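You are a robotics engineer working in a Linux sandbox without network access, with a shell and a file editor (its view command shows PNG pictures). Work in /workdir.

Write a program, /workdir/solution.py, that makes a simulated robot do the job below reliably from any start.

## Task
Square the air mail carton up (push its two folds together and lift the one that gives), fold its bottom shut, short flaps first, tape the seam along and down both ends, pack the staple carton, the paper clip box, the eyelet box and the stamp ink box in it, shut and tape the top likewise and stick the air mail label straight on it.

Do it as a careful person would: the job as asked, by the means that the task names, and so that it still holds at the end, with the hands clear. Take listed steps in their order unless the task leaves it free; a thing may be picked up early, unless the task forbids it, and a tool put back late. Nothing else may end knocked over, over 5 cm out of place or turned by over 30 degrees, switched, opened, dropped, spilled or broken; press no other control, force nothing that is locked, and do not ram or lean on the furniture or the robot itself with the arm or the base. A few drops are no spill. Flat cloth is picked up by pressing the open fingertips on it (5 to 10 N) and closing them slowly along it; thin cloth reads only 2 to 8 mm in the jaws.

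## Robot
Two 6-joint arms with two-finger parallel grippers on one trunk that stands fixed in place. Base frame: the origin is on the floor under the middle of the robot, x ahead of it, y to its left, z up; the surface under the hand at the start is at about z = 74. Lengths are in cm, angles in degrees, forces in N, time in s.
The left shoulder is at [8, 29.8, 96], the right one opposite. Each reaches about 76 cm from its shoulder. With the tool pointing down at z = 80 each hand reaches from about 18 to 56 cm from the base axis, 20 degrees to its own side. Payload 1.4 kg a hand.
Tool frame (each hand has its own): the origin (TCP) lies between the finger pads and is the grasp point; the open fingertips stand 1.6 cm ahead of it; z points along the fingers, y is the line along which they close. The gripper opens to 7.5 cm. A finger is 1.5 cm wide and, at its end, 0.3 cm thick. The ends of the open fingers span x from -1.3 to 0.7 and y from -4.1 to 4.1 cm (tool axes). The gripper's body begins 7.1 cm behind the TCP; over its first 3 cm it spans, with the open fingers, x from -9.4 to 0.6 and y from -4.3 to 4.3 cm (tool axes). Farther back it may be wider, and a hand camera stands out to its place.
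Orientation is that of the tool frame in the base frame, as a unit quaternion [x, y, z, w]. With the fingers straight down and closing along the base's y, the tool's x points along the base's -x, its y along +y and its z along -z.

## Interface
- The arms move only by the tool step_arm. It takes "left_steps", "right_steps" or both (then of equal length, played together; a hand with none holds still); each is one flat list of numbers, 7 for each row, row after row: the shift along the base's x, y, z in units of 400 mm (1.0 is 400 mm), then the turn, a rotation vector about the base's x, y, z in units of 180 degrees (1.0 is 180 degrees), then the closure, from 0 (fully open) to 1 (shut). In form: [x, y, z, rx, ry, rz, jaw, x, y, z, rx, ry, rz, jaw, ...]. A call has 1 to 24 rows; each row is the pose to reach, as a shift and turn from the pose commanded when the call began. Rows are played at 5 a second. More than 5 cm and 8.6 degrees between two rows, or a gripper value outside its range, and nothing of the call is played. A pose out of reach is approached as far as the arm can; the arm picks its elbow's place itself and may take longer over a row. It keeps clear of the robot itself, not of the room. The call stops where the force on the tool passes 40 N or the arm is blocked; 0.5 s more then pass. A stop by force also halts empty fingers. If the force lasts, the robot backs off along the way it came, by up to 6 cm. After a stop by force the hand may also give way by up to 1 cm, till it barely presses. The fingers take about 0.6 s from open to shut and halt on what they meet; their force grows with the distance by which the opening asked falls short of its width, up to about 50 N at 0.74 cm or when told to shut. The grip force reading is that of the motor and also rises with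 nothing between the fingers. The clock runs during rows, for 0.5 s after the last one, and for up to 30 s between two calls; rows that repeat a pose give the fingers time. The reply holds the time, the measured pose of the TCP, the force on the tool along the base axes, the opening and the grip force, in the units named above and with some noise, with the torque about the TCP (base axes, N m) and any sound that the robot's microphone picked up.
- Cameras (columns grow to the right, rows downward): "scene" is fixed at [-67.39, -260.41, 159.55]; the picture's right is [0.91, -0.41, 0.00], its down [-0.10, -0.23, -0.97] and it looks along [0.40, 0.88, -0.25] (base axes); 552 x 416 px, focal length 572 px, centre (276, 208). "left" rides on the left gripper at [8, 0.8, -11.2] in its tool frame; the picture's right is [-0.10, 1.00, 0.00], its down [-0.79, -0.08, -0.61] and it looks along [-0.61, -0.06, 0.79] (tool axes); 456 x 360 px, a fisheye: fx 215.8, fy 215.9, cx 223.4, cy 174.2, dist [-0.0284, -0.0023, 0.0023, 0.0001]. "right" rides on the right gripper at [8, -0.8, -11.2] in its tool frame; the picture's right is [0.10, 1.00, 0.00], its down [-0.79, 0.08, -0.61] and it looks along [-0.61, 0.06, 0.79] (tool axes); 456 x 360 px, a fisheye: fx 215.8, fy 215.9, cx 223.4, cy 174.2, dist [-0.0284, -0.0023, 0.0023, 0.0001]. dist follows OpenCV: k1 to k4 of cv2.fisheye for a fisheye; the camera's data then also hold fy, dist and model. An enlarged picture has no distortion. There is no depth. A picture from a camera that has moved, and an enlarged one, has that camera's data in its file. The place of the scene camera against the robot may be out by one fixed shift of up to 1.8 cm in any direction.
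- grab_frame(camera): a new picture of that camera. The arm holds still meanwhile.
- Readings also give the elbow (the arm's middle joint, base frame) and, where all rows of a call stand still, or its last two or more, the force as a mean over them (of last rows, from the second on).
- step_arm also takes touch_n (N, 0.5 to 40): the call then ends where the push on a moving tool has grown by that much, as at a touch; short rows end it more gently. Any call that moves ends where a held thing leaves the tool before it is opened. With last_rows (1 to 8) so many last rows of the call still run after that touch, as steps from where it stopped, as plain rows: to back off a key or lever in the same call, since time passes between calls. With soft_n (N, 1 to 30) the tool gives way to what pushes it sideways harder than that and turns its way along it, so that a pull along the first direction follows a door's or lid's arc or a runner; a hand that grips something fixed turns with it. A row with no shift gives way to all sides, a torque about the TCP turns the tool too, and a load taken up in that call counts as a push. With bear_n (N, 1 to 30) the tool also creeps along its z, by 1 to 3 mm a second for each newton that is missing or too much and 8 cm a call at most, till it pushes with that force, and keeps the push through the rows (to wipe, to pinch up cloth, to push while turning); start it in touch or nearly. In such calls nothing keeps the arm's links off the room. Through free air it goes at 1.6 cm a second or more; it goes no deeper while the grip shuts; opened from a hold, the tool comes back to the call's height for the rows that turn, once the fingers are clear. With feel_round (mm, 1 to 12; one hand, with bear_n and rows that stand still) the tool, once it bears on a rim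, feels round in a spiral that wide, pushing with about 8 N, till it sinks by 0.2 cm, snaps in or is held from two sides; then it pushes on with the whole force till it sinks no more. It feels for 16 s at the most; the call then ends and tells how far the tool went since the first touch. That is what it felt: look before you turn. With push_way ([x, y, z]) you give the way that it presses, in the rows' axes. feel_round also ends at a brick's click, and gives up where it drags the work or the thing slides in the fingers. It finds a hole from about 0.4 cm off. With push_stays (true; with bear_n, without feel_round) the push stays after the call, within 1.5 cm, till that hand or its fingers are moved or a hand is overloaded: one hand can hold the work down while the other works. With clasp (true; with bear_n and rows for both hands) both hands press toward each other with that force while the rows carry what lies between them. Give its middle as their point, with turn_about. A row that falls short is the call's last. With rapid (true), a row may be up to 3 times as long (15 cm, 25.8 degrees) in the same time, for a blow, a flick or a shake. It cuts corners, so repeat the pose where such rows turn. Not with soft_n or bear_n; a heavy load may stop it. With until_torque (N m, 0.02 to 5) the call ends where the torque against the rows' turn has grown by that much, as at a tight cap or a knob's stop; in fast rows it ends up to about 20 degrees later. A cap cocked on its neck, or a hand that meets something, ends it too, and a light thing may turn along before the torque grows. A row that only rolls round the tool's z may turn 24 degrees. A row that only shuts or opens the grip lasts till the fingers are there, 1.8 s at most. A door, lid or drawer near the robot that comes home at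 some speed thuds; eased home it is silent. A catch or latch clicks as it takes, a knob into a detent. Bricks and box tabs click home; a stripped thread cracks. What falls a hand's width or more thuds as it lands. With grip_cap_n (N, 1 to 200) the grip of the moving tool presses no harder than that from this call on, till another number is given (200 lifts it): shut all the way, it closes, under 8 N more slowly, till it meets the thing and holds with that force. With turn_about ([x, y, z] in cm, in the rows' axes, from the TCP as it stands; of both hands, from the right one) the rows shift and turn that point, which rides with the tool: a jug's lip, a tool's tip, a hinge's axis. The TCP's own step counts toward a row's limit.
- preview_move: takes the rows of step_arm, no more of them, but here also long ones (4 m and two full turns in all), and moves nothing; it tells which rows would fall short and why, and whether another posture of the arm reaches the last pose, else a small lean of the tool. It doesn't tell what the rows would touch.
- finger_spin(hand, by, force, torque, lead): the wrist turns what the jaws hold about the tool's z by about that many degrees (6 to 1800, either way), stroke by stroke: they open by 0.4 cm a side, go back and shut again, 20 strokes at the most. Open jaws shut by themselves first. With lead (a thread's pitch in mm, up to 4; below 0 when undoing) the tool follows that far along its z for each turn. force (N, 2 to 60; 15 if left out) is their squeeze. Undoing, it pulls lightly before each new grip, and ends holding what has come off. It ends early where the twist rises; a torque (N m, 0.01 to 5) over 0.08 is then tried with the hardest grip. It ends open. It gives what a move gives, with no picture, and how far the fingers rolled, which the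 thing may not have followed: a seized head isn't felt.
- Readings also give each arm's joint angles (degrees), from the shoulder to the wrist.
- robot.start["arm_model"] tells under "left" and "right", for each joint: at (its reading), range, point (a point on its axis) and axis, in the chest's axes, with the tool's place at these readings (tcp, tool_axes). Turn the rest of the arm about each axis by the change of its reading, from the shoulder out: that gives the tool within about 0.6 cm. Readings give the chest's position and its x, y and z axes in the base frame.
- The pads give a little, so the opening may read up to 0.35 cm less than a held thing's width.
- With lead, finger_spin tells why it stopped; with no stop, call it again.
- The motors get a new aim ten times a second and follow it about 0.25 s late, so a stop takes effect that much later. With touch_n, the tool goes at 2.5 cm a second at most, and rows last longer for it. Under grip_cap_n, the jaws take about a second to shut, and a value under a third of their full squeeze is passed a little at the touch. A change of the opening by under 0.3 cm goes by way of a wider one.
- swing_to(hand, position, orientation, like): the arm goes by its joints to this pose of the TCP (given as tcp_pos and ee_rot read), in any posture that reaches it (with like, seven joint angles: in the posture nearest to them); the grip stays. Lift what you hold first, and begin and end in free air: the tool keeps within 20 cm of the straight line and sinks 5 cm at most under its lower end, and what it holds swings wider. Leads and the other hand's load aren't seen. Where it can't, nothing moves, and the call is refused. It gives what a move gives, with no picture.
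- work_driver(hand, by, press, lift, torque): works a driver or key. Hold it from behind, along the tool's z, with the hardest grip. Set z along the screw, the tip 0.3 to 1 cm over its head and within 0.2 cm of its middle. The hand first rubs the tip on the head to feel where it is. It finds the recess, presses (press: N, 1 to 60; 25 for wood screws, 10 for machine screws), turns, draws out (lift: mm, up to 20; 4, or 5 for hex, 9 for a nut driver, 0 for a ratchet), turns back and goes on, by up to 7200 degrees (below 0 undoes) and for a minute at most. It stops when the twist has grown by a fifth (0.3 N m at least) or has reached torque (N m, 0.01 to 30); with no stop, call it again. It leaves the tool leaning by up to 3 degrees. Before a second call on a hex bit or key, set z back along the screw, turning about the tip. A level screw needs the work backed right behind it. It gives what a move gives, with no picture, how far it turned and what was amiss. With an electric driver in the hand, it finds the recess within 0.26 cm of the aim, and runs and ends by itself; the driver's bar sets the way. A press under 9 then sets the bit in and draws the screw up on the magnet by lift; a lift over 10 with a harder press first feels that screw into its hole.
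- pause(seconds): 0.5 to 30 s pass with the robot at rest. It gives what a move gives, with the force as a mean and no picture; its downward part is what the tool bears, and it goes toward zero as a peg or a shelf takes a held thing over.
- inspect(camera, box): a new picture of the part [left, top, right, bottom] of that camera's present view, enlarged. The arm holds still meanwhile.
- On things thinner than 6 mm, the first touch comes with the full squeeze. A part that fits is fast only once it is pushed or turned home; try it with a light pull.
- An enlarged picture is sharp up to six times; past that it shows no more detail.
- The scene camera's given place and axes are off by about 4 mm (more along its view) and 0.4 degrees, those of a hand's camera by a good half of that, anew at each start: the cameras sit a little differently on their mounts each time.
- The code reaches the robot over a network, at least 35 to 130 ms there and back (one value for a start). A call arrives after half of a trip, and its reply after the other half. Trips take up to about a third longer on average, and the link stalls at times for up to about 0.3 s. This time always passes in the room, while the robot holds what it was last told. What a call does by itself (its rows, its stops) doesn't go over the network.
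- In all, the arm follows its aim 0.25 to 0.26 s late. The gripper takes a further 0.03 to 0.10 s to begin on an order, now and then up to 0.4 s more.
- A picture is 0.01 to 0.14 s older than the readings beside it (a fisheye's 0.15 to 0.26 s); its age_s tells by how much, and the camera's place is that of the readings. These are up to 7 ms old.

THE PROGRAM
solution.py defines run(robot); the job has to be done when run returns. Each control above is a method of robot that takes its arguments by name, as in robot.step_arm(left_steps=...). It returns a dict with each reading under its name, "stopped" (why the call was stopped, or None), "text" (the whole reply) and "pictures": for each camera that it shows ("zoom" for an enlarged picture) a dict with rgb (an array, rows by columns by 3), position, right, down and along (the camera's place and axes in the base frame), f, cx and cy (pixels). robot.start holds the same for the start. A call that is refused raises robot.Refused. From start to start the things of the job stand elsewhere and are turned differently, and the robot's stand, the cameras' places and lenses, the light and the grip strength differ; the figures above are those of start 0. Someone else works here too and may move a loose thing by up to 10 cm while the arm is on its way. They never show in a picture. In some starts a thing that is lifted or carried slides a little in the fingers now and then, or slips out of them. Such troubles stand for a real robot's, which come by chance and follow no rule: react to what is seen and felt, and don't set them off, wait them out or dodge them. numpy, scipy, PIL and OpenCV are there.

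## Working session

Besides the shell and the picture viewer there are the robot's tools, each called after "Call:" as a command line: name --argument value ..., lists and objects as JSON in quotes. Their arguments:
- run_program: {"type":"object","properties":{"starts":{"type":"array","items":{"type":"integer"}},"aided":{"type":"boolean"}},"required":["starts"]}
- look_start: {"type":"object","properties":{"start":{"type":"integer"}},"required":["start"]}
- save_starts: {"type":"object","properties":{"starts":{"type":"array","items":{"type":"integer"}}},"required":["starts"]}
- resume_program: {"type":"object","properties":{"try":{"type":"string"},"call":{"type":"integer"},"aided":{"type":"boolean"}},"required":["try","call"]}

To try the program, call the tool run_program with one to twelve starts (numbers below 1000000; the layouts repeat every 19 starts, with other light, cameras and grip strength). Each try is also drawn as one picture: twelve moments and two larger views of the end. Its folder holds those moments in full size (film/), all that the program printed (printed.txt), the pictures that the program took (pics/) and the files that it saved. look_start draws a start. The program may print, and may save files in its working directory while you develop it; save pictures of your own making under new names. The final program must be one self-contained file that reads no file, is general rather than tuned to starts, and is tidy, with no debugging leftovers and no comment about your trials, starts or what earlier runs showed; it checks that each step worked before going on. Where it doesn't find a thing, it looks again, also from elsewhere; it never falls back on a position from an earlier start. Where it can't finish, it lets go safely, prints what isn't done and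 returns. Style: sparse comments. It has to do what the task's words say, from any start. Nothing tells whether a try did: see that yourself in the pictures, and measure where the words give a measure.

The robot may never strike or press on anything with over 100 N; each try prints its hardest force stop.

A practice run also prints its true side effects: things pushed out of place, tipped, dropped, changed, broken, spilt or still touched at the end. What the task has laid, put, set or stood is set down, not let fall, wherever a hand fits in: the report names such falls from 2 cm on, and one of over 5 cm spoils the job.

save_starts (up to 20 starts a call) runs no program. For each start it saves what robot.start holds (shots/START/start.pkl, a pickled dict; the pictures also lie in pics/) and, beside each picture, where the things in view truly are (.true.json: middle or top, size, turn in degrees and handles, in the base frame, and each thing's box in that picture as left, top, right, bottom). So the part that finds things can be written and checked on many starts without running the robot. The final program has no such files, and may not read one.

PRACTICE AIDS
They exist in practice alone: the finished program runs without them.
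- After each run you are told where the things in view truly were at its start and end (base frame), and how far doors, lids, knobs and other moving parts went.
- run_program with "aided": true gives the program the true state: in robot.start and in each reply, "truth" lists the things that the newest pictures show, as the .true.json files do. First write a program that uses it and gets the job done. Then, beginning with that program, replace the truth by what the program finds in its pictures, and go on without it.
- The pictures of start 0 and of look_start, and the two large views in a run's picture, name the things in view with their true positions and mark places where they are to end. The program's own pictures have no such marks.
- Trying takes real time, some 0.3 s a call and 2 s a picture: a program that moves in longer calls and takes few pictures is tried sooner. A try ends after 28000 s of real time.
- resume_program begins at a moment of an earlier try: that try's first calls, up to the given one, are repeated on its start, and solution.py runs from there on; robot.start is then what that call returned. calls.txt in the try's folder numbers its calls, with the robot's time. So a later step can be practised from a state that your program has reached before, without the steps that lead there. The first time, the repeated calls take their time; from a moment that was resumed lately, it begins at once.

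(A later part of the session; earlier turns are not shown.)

```bash
cd /workdir; cat src/g_carton.py src/h_fold.py
```

```text
# ---------------------------------------------------------------- squaring and turning the carton

LOOSE = (3, 3, 0, 0, 0, 10, 15, *[5] * 8)
FLAT_RIM = np.vstack([beads((x, -17.8, 0.5), (x, 17.8, 0.5), 0.1, 9) for x in (-12.2, 12.2)])
FOLD_GAP = 19.4
TILTED = {h: rot(X, -40 * SIDE[h]) @ down() for h in HANDS}


def beside_fold(hand, middle, y, z):
    return middle @ tip(vec(0, SIDE[hand] * y, z), TILTED[hand])


def clasping(hand, middle, yaw, pitch, out=0.0):
    """The open fingertips on the carton's end wall."""
    return Pose(middle + SIDE[hand] * (10.9 + out) * flat(yaw + 90), facing(hand, yaw, pitch, 52, -90)) @ Pose((-0.7, 0, -1.6))


def work_room(bench, hand):
    """The hand, as balls, wherever it goes low and far out while it opens and turns the carton."""
    return np.vstack([arm_balls(hand, pose, opening)[14:] for pose, opening in (
        (beside_fold(hand, Pose(bench.flat_spot), FOLD_GAP, 0), 0), (clasping(hand, bench.flat_spot + (0, 6, 9.9), 0, 26, 1.5), OPEN),
        (clasping(hand, bench.spot + 9.9 * Z, 0, 26, 1.5), OPEN), (clasping(hand, bench.spot + (2.5, 0, 8.8), 0, 116, 1.5), OPEN))])


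def flat_middle(bench):
    """The middle of the flat carton on the table, with x toward its top flaps."""
    pose = bench.things["carton"].pose
    return Pose((*(pose @ (-7, -7, 0))[:2], TABLE), rot(Z, heading(pose.R[:, 2])))


def slide_flat(bench, goal):
    """One stroke with two fingertips on the flat carton, toward the goal and square to the robot."""
    def plan():
        start = flat_middle(bench)
        angle = np.clip(-heading(start.R[:, 0]), -42, 42)
        way = [Pose(start.p + min(2 * t, 1) * (goal - start.p), rot(Z, angle * t) @ start.R) for t in np.linspace(0, 1, 7)]
        for k in range(1, 7):
            while clear_of(placed(way[k], FLAT_RIM), bench.things["poster"].boxes()) < min(k / 3, 1.2):
                way[k] = way[k].shifted(-0.5 * X)
        paths = {}
        for h in HANDS:
            points = [pose @ (start.R.T @ flat(90 - angle / 2) * 10.5 * SIDE[h] + 0.7 * Z) for pose in way]
            points = [points[0] + 6 * Z] + points
            leans = [facing(h, 0, pitch, 15, roll) for pitch, roll in ((75, 0), (62, 0), (88, 0), (100, 0), (90, 60))]
            R = bench.room.easiest(h, leans, lambda R: [tip(p, R) for p in points], but=("carton", "table"), opening=0)[0]
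            paths[h] = [tip(p, R) for p in points]
        return paths, way[-1] @ start.inv()

    def dragging(path):
        return [(b, 2.5 * (b.p - a.p) / max(a.gap(b)[0], 0.15) - 4.5 * Z) for a, b in zip(path[1:], path[2:])]

    if not bench.hover("carton", lambda: {h: path[0] for h, path in plan()[0].items()}, 0):
        return
    paths, change = plan()
    if not bench.both(lambda h: [paths[h][1], (paths[h][1], -4.5 * Z)], speed=7, hold=1):
        bench.both(lambda h: dragging(paths[h]), speed=7, hold=1)
        bench.things["carton"] = bench.things["carton"].at(change @ bench.things["carton"].pose)
    bench.both(lambda h: [bench.arms.want[h], bench.arms.want[h].shifted(7 * Z)], speed=12)
    if not bench.see("carton", bench.views()):
        bench.seek("carton")


def open_flat(bench):
    """Pushes the two folds together and lifts the right one up and over, far enough for the creases to give."""
    arms = bench.arms
    if not bench.hover("carton", lambda: {h: beside_fold(h, flat_middle(bench), FOLD_GAP, 8) for h in HANDS}, {"left": 0, "right": 0.5}):
        return
    middle = flat_middle(bench)

    def beside(h, y, z):
        return beside_fold(h, middle, y, z)

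    def way(*force):
        return middle.R @ vec(0, *force)

    def here(h):
        return middle @ Pose((middle.inv() @ arms.pose(h).p) * (0, 1, 1) - 0.2 * X, TILTED[h])

    bench.both(lambda h: beside(h, FOLD_GAP, 2), speed=12)
    bench.both(lambda h: (beside(h, FOLD_GAP, 0.2), -2 * Z), speed=2.5, hold=1)
    low = {h: arms.tip(h)[2] - TABLE for h in HANDS}
    bench.both(lambda h: (beside(h, 17.0, low[h]), way(-1.5 * SIDE[h], -0.5)), speed=2, hold=1)
    bench.both(lambda h: (here(h), way(-7 * SIDE[h], -3)), speed=2, hold=1)
    arms.move(left=(here("left"), way(-9, -7)), right=(here("right"), way(10, -1)), speed=4, hold=1)
    left, right = here("left"), here("right")
    fold = vec(*(left @ TIP)[:2], TABLE + 0.4)
    span = np.linalg.norm(arms.tip("left") - arms.tip("right"))

    def corner(angle):
        return fold + way(-LENGTH - 14.2 * np.cos(np.radians(angle)), 14.2 * np.sin(np.radians(angle)))

    def push(angle, force, off, toward=None):
        return Pose(corner(angle) + off, right.R), force * unit(fold - corner(angle) if toward is None else toward)

    def given():
        return span - np.linalg.norm(arms.tip("left") - arms.tip("right")) > 1.3

    off = right.p - corner(2)
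    arms.move(left=(left, way(-10, -7)), right=[push(a, f, off) for a, f in ((8, 13), (16, 15), (26, 15), (36, 14))],
              speed=4, hold=1)
    for force in (19, 23, 27):
        if not given():
            arms.move(left=(left, way(-0.7 * force, -9)), right=push(36, force, off), speed=4, hold=2)
    if not given() or arms.tip("right")[2] < TABLE + 3:
        bench.both(lambda h: [here(h), beside(h, FOLD_GAP, 2), beside(h, FOLD_GAP, 9)], speed=8)
        return
    off = -1.2 * right.R[:, 2]
    arms.move(left=(left, way(-6, -6)), right=push(45, 10, off), speed=4, opening={"right": 2.0}, hold=1)
    arms.move(left=(left, way(-5, -5)), right=[push(a, 7, off) for a in (55, 65, 75, 85)] + [push(90, 11, off, way(0.45, -1))],
              speed=7)
    arms.go("left", [left.shifted(way(4, 1.5)), tip(fold + way(13, 10), rot(X, -25) @ down(0, 15))])
    arms.go("right", [push(a, 10, off, way(0.35, -1)) for a in np.linspace(95, 135, 6)], speed=6, hold=1)
    arms.wait(4)
    arms.go("right", [push(a, 0, off) for a in np.linspace(130, 75, 6)], speed=8)
    arms.shift("right", -4 * right.R[:, 2])
    bench.things["carton"] = CARTON.at(Pose(fold + way(-10.9, 7), middle.R @ LYING), [70] + [0] * 8)


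def square_up(bench):
    for _ in range(4):
        for _ in range(7):
            middle = flat_middle(bench)
            if np.linalg.norm(middle.p - bench.flat_spot) < 1.3 and abs(heading(middle.R[:, 0])) < 4:
                break
            slide_flat(bench, bench.flat_spot)
        open_flat(bench)
        bench.seek("carton", LOOSE)
        if bench.things["carton"].shape[0] > 45:
            return
    raise Failed("the carton did not open")


def middle_of(carton):
    return carton.pose @ (WIDTH / 2 * (flat(180 - carton.shape[0]) - Y))


def upper(carton):
    """Where the angles of the flaps that are uppermost begin in the carton's shape."""
    return 5 if carton.pose.R[2, 2] > 0 else 1


def rim_of(carton):
    """The middle of the standing carton's upper rim, with x along the seam toward the left hand."""
    return Pose(middle_of(carton) + 5.05 * Z, rot(Z, wrap(heading(carton.pose.R[:, 0]) - 110, 180) + 110))


def turn_over(bench, grasp, lift, height):
    """Clasps the carton by its ends, this far from its middle, and tips it a quarter turn away from the robot."""
    arms, goal = bench.arms, vec(*bench.spot[:2], TABLE + height)

    def yaw():
        return wrap(heading(bench.things["carton"].pose.R[:, 0]) - 90, 180)

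    def clasp(h, t, out=0.0, up=0.0, force=0.0):
        start, top = middle_of(bench.things["carton"]), TABLE + lift
        z = np.interp(t, (0, 0.12, 0.35, 0.7, 0.9, 1), (start[2], start[2] + 2.5, top, top, min(top, goal[2] + 5), goal[2]))
        done = np.interp(t, (0.05, 0.6), (0, 1))
        left_over = yaw() * (1 - done)
        point = vec(*(start + done * (goal - start))[:2], z + up) + rot(Z, left_over) @ rot(Y, 90 * t) @ grasp
        pitch = np.interp(start[0] + grasp[0], (32, 42), (42, 26)) + 90 * t
        return clasping(h, point, left_over, pitch, out), -force * SIDE[h] * flat(left_over + 90)

    def off(h):
        pose = arms.want[h]
        return [pose, pose.shifted((0, 1.5 * SIDE[h], 0.6)), pose.shifted((0, 3.5 * SIDE[h], 4)).turned(Y, -0.25 * joints(h, pose)[0][3])]

    for _ in range(3):
        out = 3.5 + 0.12 * abs(90 - bench.things["carton"].shape[0])
        bench.follow("carton", lambda: {h: clasp(h, 0, out, 3)[0] for h in HANDS}, OPEN, LOOSE)
        before = bench.things["carton"]
        after = before.at(Pose(goal, rot(Y, 90) @ rot(Z, -yaw()) @ before.pose.R), [90, *before.shape[1:]])
        if not bench.both(lambda h: [clasp(h, 0, 1.5), clasp(h, 0, force=6)], speed=4, hold=1):
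            bench.both(lambda h: [clasp(h, t, up=0.6 * t, force=6) for t in np.linspace(0.1, 1, 10)], speed=8, spin=25, hold=1)
            bench.both(lambda h: clasp(h, 1, up=-0.6, force=6), speed=3, hold=1)
        bench.things["carton"] = after
        bench.both(off, speed=6)
        bench.seek("carton", LOOSE, others=[before])
        if bench.things["carton"].pose.R[:, 2] @ after.pose.R[:, 2] > 0.7:
            return
    raise Failed("the carton could not be turned over")


def stand_on_top(bench):
    turn_over(bench, vec(0, 0, 2.5), 15.5, 12.15)


def stand_on_bottom(bench):
    herd(bench)
    turn_over(bench, vec(-2.5, 0, 0), 15.5, 7.38)
    turn_over(bench, vec(-3, 0, 2.5), 11, 5.3)


def herding(hand, rim, out=0.0, force=0.0, twist=0.0, up=0.0):
    """The open left fingertips on one end wall of the standing carton, the shut right ones on the other."""
    yaw, outward = heading(rim.R[:, 0]), SIDE[hand] * rim.R[:, 0]
    point = rim.p + (up - 2.3) * Z + (11.1 + out) * outward
    if hand == "right":
        return tip(point, facing(hand, yaw - 90, np.interp(yaw, (100, 140), (62, 50 - 2 * up)), 14)), -force * outward
    lean = np.interp(yaw, (70, 90, 105, 143), (34, 42, 42, 32))
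    return Pose(point + (0.2 - 0.04 * (lean - 32)) * outward, leaning(yaw + twist, lean)) @ Pose((0.5, 0, -1.6)), -force * outward


def herd(bench, goal=None, slack=1.0):
    """Slides and turns the standing carton between the hands till it is at the goal, or square before the robot."""
    arms, jaws, goal = bench.arms, {"left": OPEN, "right": 0}, goal or Pose(bench.spot, rot(Z, 90))

    def rim():
        return rim_of(bench.things["carton"])

    def beside(h):
        return herding(h, rim(), 3.5, up=4)[0]

    end = Pose((*goal.p[:2], rim().p[2]), goal.R)
    for widening in (0, 0.25, 0.5, 0.75, 1, 1):
        if rim().near(end, 1.5 * (slack + widening), 3.5 * (slack + widening)):
            return
        if not bench.hover("carton", lambda: {h: beside(h) for h in HANDS}, jaws, LOOSE):
            continue
        start, twist = rim(), 0.0
        if not (bench.both(lambda h: herding(h, start, 2), speed=12)
                or bench.both(lambda h: [herding(h, start), herding(h, start, 0, 7)], speed=4, hold=1)):
            bench.both(lambda h: [herding(h, start.toward(end, t), 0, 7) for t in np.linspace(0, 1, 7)], speed=6, spin=20, hold=1)
            for _ in range(2):
                twist += np.clip(wrap(heading(end.R[:, 1]) - heading(arms.pose("left").R[:, 1]), 180), -8, 8)
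                bench.both(lambda h: herding(h, end, 0, 7, twist), spin=15, hold=1)
            bench.things["carton"] = bench.things["carton"].at(end @ start.inv() @ bench.things["carton"].pose)
        bench.both(lambda h: [herding(h, rim()), herding(h, rim(), 2), beside(h)], speed=8, hold=1)
        if not (bench.see("carton", bench.views(), LOOSE) and rim().near(end, 1.5, 3.5)):
            bench.seek("carton", LOOSE)
    raise Failed("the carton could not be brought into place")


# ---------------------------------------------------------------- folding the flaps

LONG, SHORT = (0, 2), (1, 3)
PLOUGH = {"left": vec(-5.2, 1.9, -2.5), "right": vec(0.65, -2.3, -3.5)}


def swung(inward, angle):
    """The way in which a flap points when it is folded so far."""
    return np.cos(np.radians(angle)) * Z + np.sin(np.radians(angle)) * inward


def flaps(bench, pair):
    carton = bench.things["carton"]
    return carton.shape[np.add(pair, upper(carton))]


def note_flaps(bench, pair, angles):
    carton = bench.things["carton"] = bench.things["carton"].at()
    carton.shape[np.add(pair, upper(carton))] = angles


def check_flaps(bench, pair):
    """Looks at these two upper flaps, which may be more open than is hoped, and gives their angles."""
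    def agreement(angles):
        note_flaps(bench, pair, angles)
        carton, total = bench.things["carton"], 0
        for view in views:
            which, _, points, out = view.outline(carton.colours, carton.boxes())
            if len(which):
                miss = view.edges(carton.colours[which], points, out, 5)
                total += np.sum(np.abs(miss) < 2.5) - np.sum(miss > 99)
        return total

    views, hoped = [], flaps(bench, pair)
    for place in LOOKOUTS:
        views += bench.look_from(place)
        bench.see("carton", views, LOOSE)
        best = flaps(bench, pair)
        for k in (0, 1):
            trials = [best] + [np.where(np.arange(2) == k, angle, best) for angle in np.arange(0, best[k] - 9, 6)]
            best = trials[np.argmax([agreement(angles) + 8 * (angles is best) for angles in trials])]
        note_flaps(bench, pair, best)
        if bench.see("carton", views, LOOSE):
            return flaps(bench, pair)
    note_flaps(bench, pair, hoped)
    bench.seek("carton", LOOSE)
    return flaps(bench, pair)


def fold_short(bench):
    """Bends both short flaps far past flat and holds them there, so that they spring back to level."""
    def at(h, angle, force=0.0, swing=42):
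        rim = rim_of(bench.things["carton"])
        inward = -SIDE[h] * rim.R[:, 0]
        way = swung(inward, angle + 90)
        point = rim.p - 10.7 * inward - 0.4 * Z + 5.3 * swung(inward, angle) - 0.5 * way
        return tip(point, facing(h, heading(rim.R[:, 0]) - 90, 78 if swing > 30 else 88, swing, 90)), force * way

    for _ in range(4):
        herd(bench)
        if not bench.hover("carton", lambda: {h: at(h, -50)[0].shifted(3 * Z) for h in HANDS}, 0, LOOSE):
            continue
        if not bench.both(lambda h: [at(h, -25)] + [at(h, angle, 3) for angle in (0, 20, 45, 65, 90)]
                          + [at(h, angle, 3, 24) for angle in (105, 125, 146)], speed=7):
            bench.arms.wait(12)
        bench.both(lambda h: [at(h, angle, 0, 24) for angle in (120, 90, 55)] + [at(h, 60, 0, 50)[0].shifted(9.5 * Z)], speed=10)
        note_flaps(bench, SHORT, 93)
        if check_flaps(bench, SHORT).min() > 70:
            return
    raise Failed("the short flaps did not fold")


def fold_long(bench):
    """Ploughs the long flaps down with the sides of the fingers; they spring back to a roof."""
    arms = bench.arms

    def at(h, angle, share=0.0):
        rim = rim_of(bench.things["carton"])
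        yaw, inward = heading(rim.R[:, 0]) - 90, -SIDE[h] * rim.R[:, 1]
        slope = np.interp(angle, (0, 30, 50, 70, 85), (45, 50, 62, 78, 86))
        R = facing(h, yaw, slope + 14, 55) if h == "left" else facing(h, yaw, 110 - slope, 55, 45)
        edge = rim @ (2.5 * SIDE[h], 7.2 * SIDE[h], 0) + FLAP * swung(inward, angle)
        way = np.clip(angle + 8, 35, 90)
        return Pose(edge - R @ PLOUGH[h], R), 7 * share / np.cos(np.radians(way - max(angle, 0))) * swung(inward, way + 90)

    for _ in range(4):
        herd(bench, slack=2)
        first = min(flaps(bench, LONG).min(), 20)
        if not bench.hover("carton", lambda: {h: at(h, first - 10)[0].shifted(6.5 * Z) for h in HANDS}, 0, LOOSE):
            continue
        arms.point.update(PLOUGH)
        if not (bench.both(lambda h: at(h, first - 10), speed=10) or bench.both(
                lambda h: [at(h, first + rise, share) for rise, share in ((0, 0.3), (8, 0.8), (20, 1))]
                + [at(h, angle, 1) for angle in (42, 55, 70, 88)], speed=4, hold=1)):
            arms.wait(8)
        bench.both(lambda h: [at(h, 70, 0.4), at(h, 50), at(h, 30), at(h, 30)[0].shifted(5 * Z)], speed=8)
        arms.point.update(left=TIP, right=TIP)
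        note_flaps(bench, LONG, 52)
        if check_flaps(bench, LONG).min() > 40:
            return
    raise Failed("the long flaps did not fold")


def fold_shut(bench):
    fold_short(bench)
    fold_long(bench)
```

```bash
cd /workdir; cat src/i_tape.py src/j_pack.py src/k_label.py src/y_run.py
```

```text
# ---------------------------------------------------------------- taping

UPENDED = np.column_stack([-Z, -X, Y])
WALL, ROLLER, TAIL, STEEP = 12.15, 1.4, 7.0, 46

# The roller's place along the seam and over the lid, the gun's tilt, and its push along the seam and upward.
BEFORE_WALL = (-15, 5, 5)
FIRST_WALL = ((-14.3, 2, 0), (-14.3, -4, 0), (-WALL, -4, 0), (-WALL, -4, 0, 6), (-WALL, -0.6, 0, 6), (-WALL, 0.4, 0, 2),
              (-12.4, 2.9, 0), (-9.5, 3.2, 5), (-9.5, ROLLER, 8), (-9.5, ROLLER, 8, 0, -6), (-2, ROLLER, 10, 0, -6))
LAST_WALL = ((9.5, ROLLER, 15, 0, -6), (10.5, 1.8, 18), (13, 1.8, 26), (13, -1.6, STEEP), (WALL, -1.6, STEEP, -6),
             (WALL, -TAIL, STEEP, -6))
CUT = ((WALL, -TAIL, 36, -4), (WALL, -TAIL, 31, -4), (WALL, 0.8 - TAIL, 30, -4), (WALL, 1.6 - TAIL, 28, -4), (WALL, 2.4 - TAIL, 26, -4))
AWAY = ((15, -5.5, 40), (16, 4, 22), (5, 7, 10))


def lid_of(carton):
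    return rim_of(carton).shifted(CARD / 2 * Z)


def rolling(lid, grip, along, up, tilt, push=0.0, lift=0.0):
    return lid @ Pose((along, 0, up), rot(Y, tilt) @ UPENDED) @ grip, lid.R @ vec(push, 0, lift)


def straddling(lid, up, force=0.0):
    """The open left fingertips on both long flaps, near the seam's last end."""
    return tip(lid @ (6.5, 0, up), leaning(heading(lid.R[:, 0]), 42)), -force * Z


def pinning(lid, up, force=0.0):
    """The shut left fingertips on the lid, beside the gun's way."""
    return tip(lid @ (7, -5.6, up), leaning(heading(lid.R[:, 0]) - 45, 55, -45)), -force * Z


def taping_place(bench):
    """Where on the table, and how turned, the carton leaves both arms most room for taping."""
    height, held = lid_of(bench.things["carton"]).p[2], placed(BACKWARD.inv(), GUN_BALLS)
    obstacles, best = bench.room.obstacles(("carton", "gun", "table")), (None, -np.inf)

    def rooms(lid):
        for left, keys in ((straddling(lid, 0)[0], FIRST_WALL[1::9]), (pinning(lid, 0)[0], LAST_WALL[::5] + CUT[1:2])):
            yield margin("left", left) / 8
            for key in keys:
                pose = rolling(lid, BACKWARD, *key)[0]
                balls = np.vstack([arm_balls("right", pose, 2), placed(pose, held)])
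                yield from (margin("right", pose) / 8, clear_of(balls[6:], obstacles), apart(balls, arm_balls("left", left, 3)))
        for h in HANDS:
            pose = herding(h, lid, 3)[0]
            yield from (margin(h, pose) / 5, clear_of(arm_balls(h, pose, OPEN)[6:], obstacles))

    for x, y, yaw in lattice(bench.spot[0] + vec(0, -2, -4, -6), (2, 0, 4, -2, -4), (140, 136, 144, 148)):
        if x >= bench.near + 10:
            lid, least = Pose((x, y, height), rot(Z, yaw)), 3.0
            for room in rooms(lid):
                least = min(least, room)
                if least < best[1] + 0.1:
                    break
            else:
                best = lid, least
    return best[0]


def seat_in_hand(bench, grip):
    """The right hand's grip on the gun as both cameras show it, or else as it was meant."""
    hand, boxes = bench.arms.pose("right"), GUN.at(grip.inv()).boxes()
    fit = Fit([Thing(lambda _: boxes, GUN.colours, 0.45).at(hand)], [(0.5, 0.5, 0.5, 5, 5, 5)], bench.views(hiding=()),
              (30, 20, 14, 9, 6, 4, 3))
    return grip @ fit.thing.pose.inv() @ hand if fit.sure else grip


def roll_strip(bench, grip):
    """Holds the flaps down and rolls one strip up the first wall, along the seam and down the last."""
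    arms = bench.arms

    def lid():
        return lid_of(bench.things["carton"])

    def roll(keys, **options):
        return arms.go("right", [rolling(lid(), grip, *key) for key in keys], hold=1, **options)

    def hold_down():
        arms.go("left", straddling(lid(), 5), speed=10)
        for up, force, opening in ((2.4, 10, OPEN), (1.5, 11, 5), (0.6, 11, 3.2)):
            arms.go("left", straddling(lid(), up, force), speed=4, opening=opening, hold=1)

    def pin():
        arms.go("left", [arms.want["left"], straddling(lid(), 5)], speed=5)
        arms.go("left", pinning(lid(), 3), opening=0)
        arms.go("left", [pinning(lid(), 0.4), pinning(lid(), 0.4, 10)], speed=3, hold=1)

    arms.point["right"], arms.load["right"] = grip.inv().p, (GUN_WEIGHT * Z, grip.inv() @ GUN_MIDDLE)
    if not bench.hover("carton", lambda: {"left": straddling(lid(), 9)[0]}, OPEN, LOOSE):
        return
    hold_down()
    note_flaps(bench, LONG, 89)
    bench.see("carton", bench.views(["left"]), (1, 1, 0, 0, 0, 3), 0)
    if not (roll(FIRST_WALL[:2], speed=8) or roll(FIRST_WALL[2:], speed=3)):
        pin()
        if not (roll(LAST_WALL[:1], speed=4) or roll(LAST_WALL[1:], speed=3, spin=15)):
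            for key in CUT:
                if roll([key], speed=4, spin=15) or "snap" in arms.last["text"]:
                    break
            roll(AWAY, speed=8)
    arms.go("left", [arms.want["left"], arms.want["left"].shifted(6 * Z)], speed=8)


def lay_tape(bench):
    grip, lid = draw_gun(bench), lid_of(bench.things["carton"])
    bench.room.travel(left=stance("left", *LOOKOUTS[0]), right=rolling(lid, grip, *BEFORE_WALL)[0], speed=15, spin=30, hold=2)
    if holds(bench, "right", HANDLE):
        roll_strip(bench, seat_in_hand(bench, grip))
    bench.room.travel(left=HOME["left"])
    lay_gun(bench, bench.gun_park, grip)


def taped(bench):
    """Whether the tape's deeper colour shows all along the seam and down both ends."""
    views, lid = bench.look_from(LOOKOUTS[0]), lid_of(bench.things["carton"])
    spots = [(vec(x, 0, 0), Z) for x in range(-9, 10, 3)] + [(vec(10.9 * side, 0, -2.2), side * X) for side in (-1, 1)]

    def warmth(view, points):
        red, _, blue = np.log(view.read(view.rgb, view.pixels(points)[None])[0].T + 0.025)
        return np.median(red - blue)

    def contrast(view, spot, normal):
        points = lid @ (spot + lattice((0,), (-1, 0, 1, -5.4, -4.7, -4, 4, 4.7, 5.4), (0,)))
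        seen = unit(view.pose.p - points[1]) @ lid.R @ normal > 0.15 and view.shows(points[:3]).all()
        return warmth(view, points[:3]) - warmth(view, points[3:]) if seen else 0

    return all(max(contrast(view, *spot) for view in views) > 0.17 for spot in spots)


def tape_shut(bench):
    for _ in range(3):
        herd(bench, taping_place(bench))
        lay_tape(bench)
        shut = check_flaps(bench, LONG).min() > 78
        herd(bench)
        if shut and taped(bench):
            return
    raise Failed("the tape does not hold the seam")


# ---------------------------------------------------------------- packing

def floor_of(carton):
    return rim_of(carton).shifted(-9.8 * Z)


def in_carton(bench, name, views):
    """Whether the box's colour shows over a good part of its size inside the carton."""
    colour, (length, width, height) = BOXES[name]
    points = floor_of(bench.things["carton"]) @ lattice(np.arange(-10, 10.1, 0.5), np.arange(-6.5, 6.6, 0.5), (height,))
    return max(0.25 * np.sum(view.shows(points) * view.read(view.masks[colour], view.pixels(points)[None])[0])
               for view in views) > 0.2 * length * width


def put_in(bench, name, grip):
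    """Lowers the held box into its slot, lets it go and says whether it is then seen in the carton."""
    arms, (x, y, tilt, *_) = bench.arms, SLOTS[name]
    width, same_grip = bench.carried[name].shape[1], box_grips(bench.carried[name], *SLOTS[name][3:])[0]

    def at(up, lean=0.0):
        share = np.interp(up, (1, 5, 12), (1, 0.8, 0.4))
        place = vec(x, share * y, up + abs(np.sin(np.radians(tilt))) * width / 2)
        pose = floor_of(bench.things["carton"]) @ Pose(place, rot(X, share * tilt) @ rot(Z, 180)) @ same_grip
        return pose.turned(Y, -np.interp(up, (8, 19.5), (0, lean)))

    def shaft():
        lean = max((0, 8, 16, 24, 32), key=lambda lean: min(margin("left", at(19.5, lean)), margin("left", at(14, lean)), 20))
        return [at(up, lean) for up in (19.5, 15, 12, 8, 5)]

    if not bench.hover("carton", lambda: {"left": shaft()[0]}, None, LOOSE):
        put_aside(bench, name, grip)
        return False
    if holds(bench, "left", width):
        arms.go("left", shaft(), speed=8)
        arms.go("left", [at(1), at(0)], speed=3.5, hold=1)
    let_go(bench, "left", width + 0.7)
    thing = bench.carried.pop(name)
    if arms.tip("left")[2] < TABLE + 19:
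        arms.go("left", [at(1)] + shaft()[::-1], speed=9, hold=1)
    if in_carton(bench, name, bench.views(["left"])) or in_carton(bench, name, bench.look_from(OVER_CARTON, ["left"])):
        return True
    bench.things[name] = thing
    seek_box(bench, name)
    return False


def pack_box(bench, name):
    for _ in range(6):
        herd(bench, slack=1.5)
        bench.room.travel(right=stance("right", *LOOKOUTS[0]))
        stage_box(bench, name, lambda thing: packing_grip(bench, name, thing)[1])
        if (grip := take_box(bench, name, packing_grip)) and put_in(bench, name, grip):
            return
    raise Failed(f"the {name} could not be packed")


def pack_boxes(bench):
    for name in SLOTS:
        pack_box(bench, name)


# ---------------------------------------------------------------- labelling

PINCH, FAR_END = vec(-4.3, 0, 0), vec(5.7, 0, 0)


def label_grip(skew, pitch, roll):
    """The fingertips over and under the label's near end."""
    return Pose(PINCH, rot(Z, skew) @ rot(Y, pitch) @ frame(X, -Z) @ rot(Z, roll)) @ Pose((0, 0, -1.6))


def label_place(lid):
    return lid @ Pose((0, -2.9, 0.1))


def to_label(label, grip):
    at = label @ grip
    return [at.shifted(up * Z - back * flat(heading(at.R[:, 2]))) for back, up in ((5, 5), (5, 0), (0, 0))]


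def off_feeder(label, grip):
    return [(label @ grip).shifted(up * Z - back * label.R[:, 0]) for back, up in ((3, 1.5), (4, 12))]


def laying(place, grip, angle):
    """The hand on the arc about the label's far end."""
    return place @ Pose(10 * (X - rot(Y, angle) @ X) + 0.35 * Z) @ grip


def dabbing(place, along, up, force=0.0):
    return tip(place @ (along, 0, up), leaning(100, 42)), -force * Z


def label_plan(bench):
    """The grip to take the label with, the grip to lay it with and the carton's place that leave most room."""
    room, label, best = bench.room, bench.things["label"].pose, (None, -np.inf)
    height = lid_of(bench.things["carton"]).p[2]
    lids = [Pose((*bench.spot[:2], height), rot(Z, yaw)) for yaw in (90, 80, 70)]
    for skew, roll in itertools.product((0, -10, 10, -20, 20, -30, 30), (90, -90)):
        pitch, pick = room.easiest("right", (20, 30, 40, 50), lambda pitch: to_label(label, label_grip(skew, pitch, roll))
                                   + off_feeder(label, label_grip(skew, pitch, roll)), ("label", "feeder", "carton"), 3, 2)
        grip = label_grip(skew, 22, roll)
        lid, lay = room.easiest("right", lids, lambda lid: [laying(label_place(lid), grip, a) for a in (0, 60)], ("carton",), 1.5, 2)
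        score = min(pick, lay, 2) - 0.01 * abs(skew) - 0.005 * pitch
        if score > best[1]:
            best = (label_grip(skew, pitch, roll), grip, lid), score
    return best


def take_label(bench, grip):
    arms = bench.arms
    bench.hover("label", lambda: {"right": to_label(bench.things["label"].pose, grip)[0]}, 3)
    label = bench.things.pop("label").pose
    bench.room.fixed["feeder"] = FEEDER.at(label).boxes()
    arms.go("right", to_label(label, grip)[1:], speed=5, hold=1)
    arms.grip("right", 0)
    arms.go("right", off_feeder(label, grip)[0], speed=3)
    arms.go("right", off_feeder(label, grip)[1], speed=6, hold=1)


def lay_label(bench, grip):
    arms, room = bench.arms, bench.room

    def place():
        return label_place(lid_of(bench.things["carton"]))

    room.held["right"] = placed(grip.inv(), beads(PINCH, PINCH + (6, 0, -6), 3.5, 3))
    room.travel(left=dabbing(place(), 12, 9)[0], right=laying(place(), grip, 75), opening={"left": 3.5}, speed=12, spin=25, hold=2)
    bench.see("carton", bench.views(), LOOSE)
    for angles in ((55,), (45, 35, 25), (15, 6)):
        arms.go("right", [laying(place(), grip, angle) for angle in angles], speed=3, hold=1)
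        bench.see("carton", bench.views(), LOOSE, 0)
    arms.go("left", [dabbing(place(), 3, 2)], speed=10)
    arms.go("left", [dabbing(place(), 3, 0.3), dabbing(place(), 3, 0.3, 6)], speed=3, hold=1)
    arms.go("left", [dabbing(place(), 3, 2), dabbing(place(), 0, 2), dabbing(place(), 0, 0.3), dabbing(place(), 0, 0.3, 6)], speed=4, hold=1)
    room.held["right"] = NOTHING
    arms.shift("right", 0.5 * Z, opening=1.4, hold=2)
    arms.shift("right", -3.5 * place().R[:, 0], speed=2, hold=1)
    arms.shift("right", -6 * place().R[:, 0] + 4 * Z, speed=8)
    for along in (-3.2, -5.2, 1, 5.2):
        arms.go("left", [arms.want["left"].shifted(1.5 * Z), dabbing(place(), along, 1.5), dabbing(place(), along, 0.3),
                         dabbing(place(), along, 0.3, 6)], speed=4, hold=1)
    arms.go("left", [arms.want["left"], dabbing(place(), 12, 9)], speed=8)


def stick_label(bench):
    (pick, grip, lid), _ = label_plan(bench)
    herd(bench, lid)
    bench.room.travel(left=HOME["left"])
    take_label(bench, pick)
    lay_label(bench, grip)
    bench.things["label"] = LABEL.at(label_place(lid_of(bench.things["carton"])))
    bench.see("label", bench.look_from(LOOKOUTS[3]), ON_TABLE, 4, range(-20, 21, 10))


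def put_gun_back(bench):
    move_gun(bench, bench.gun_home)
    bench.room.travel(**HOME)


# ---------------------------------------------------------------- the job

STEPS = (("find the things", Bench.survey), ("make room", make_room), ("square the carton up", square_up),
         ("turn its bottom up", stand_on_top), ("fold the bottom shut", fold_shut), ("tape the bottom", tape_shut),
         ("stand the carton on its bottom", stand_on_bottom), ("pack the boxes", pack_boxes), ("fold the top shut", fold_shut),
         ("tape the top", tape_shut), ("stick the label on", stick_label), ("put the tape gun back", put_gun_back))
```

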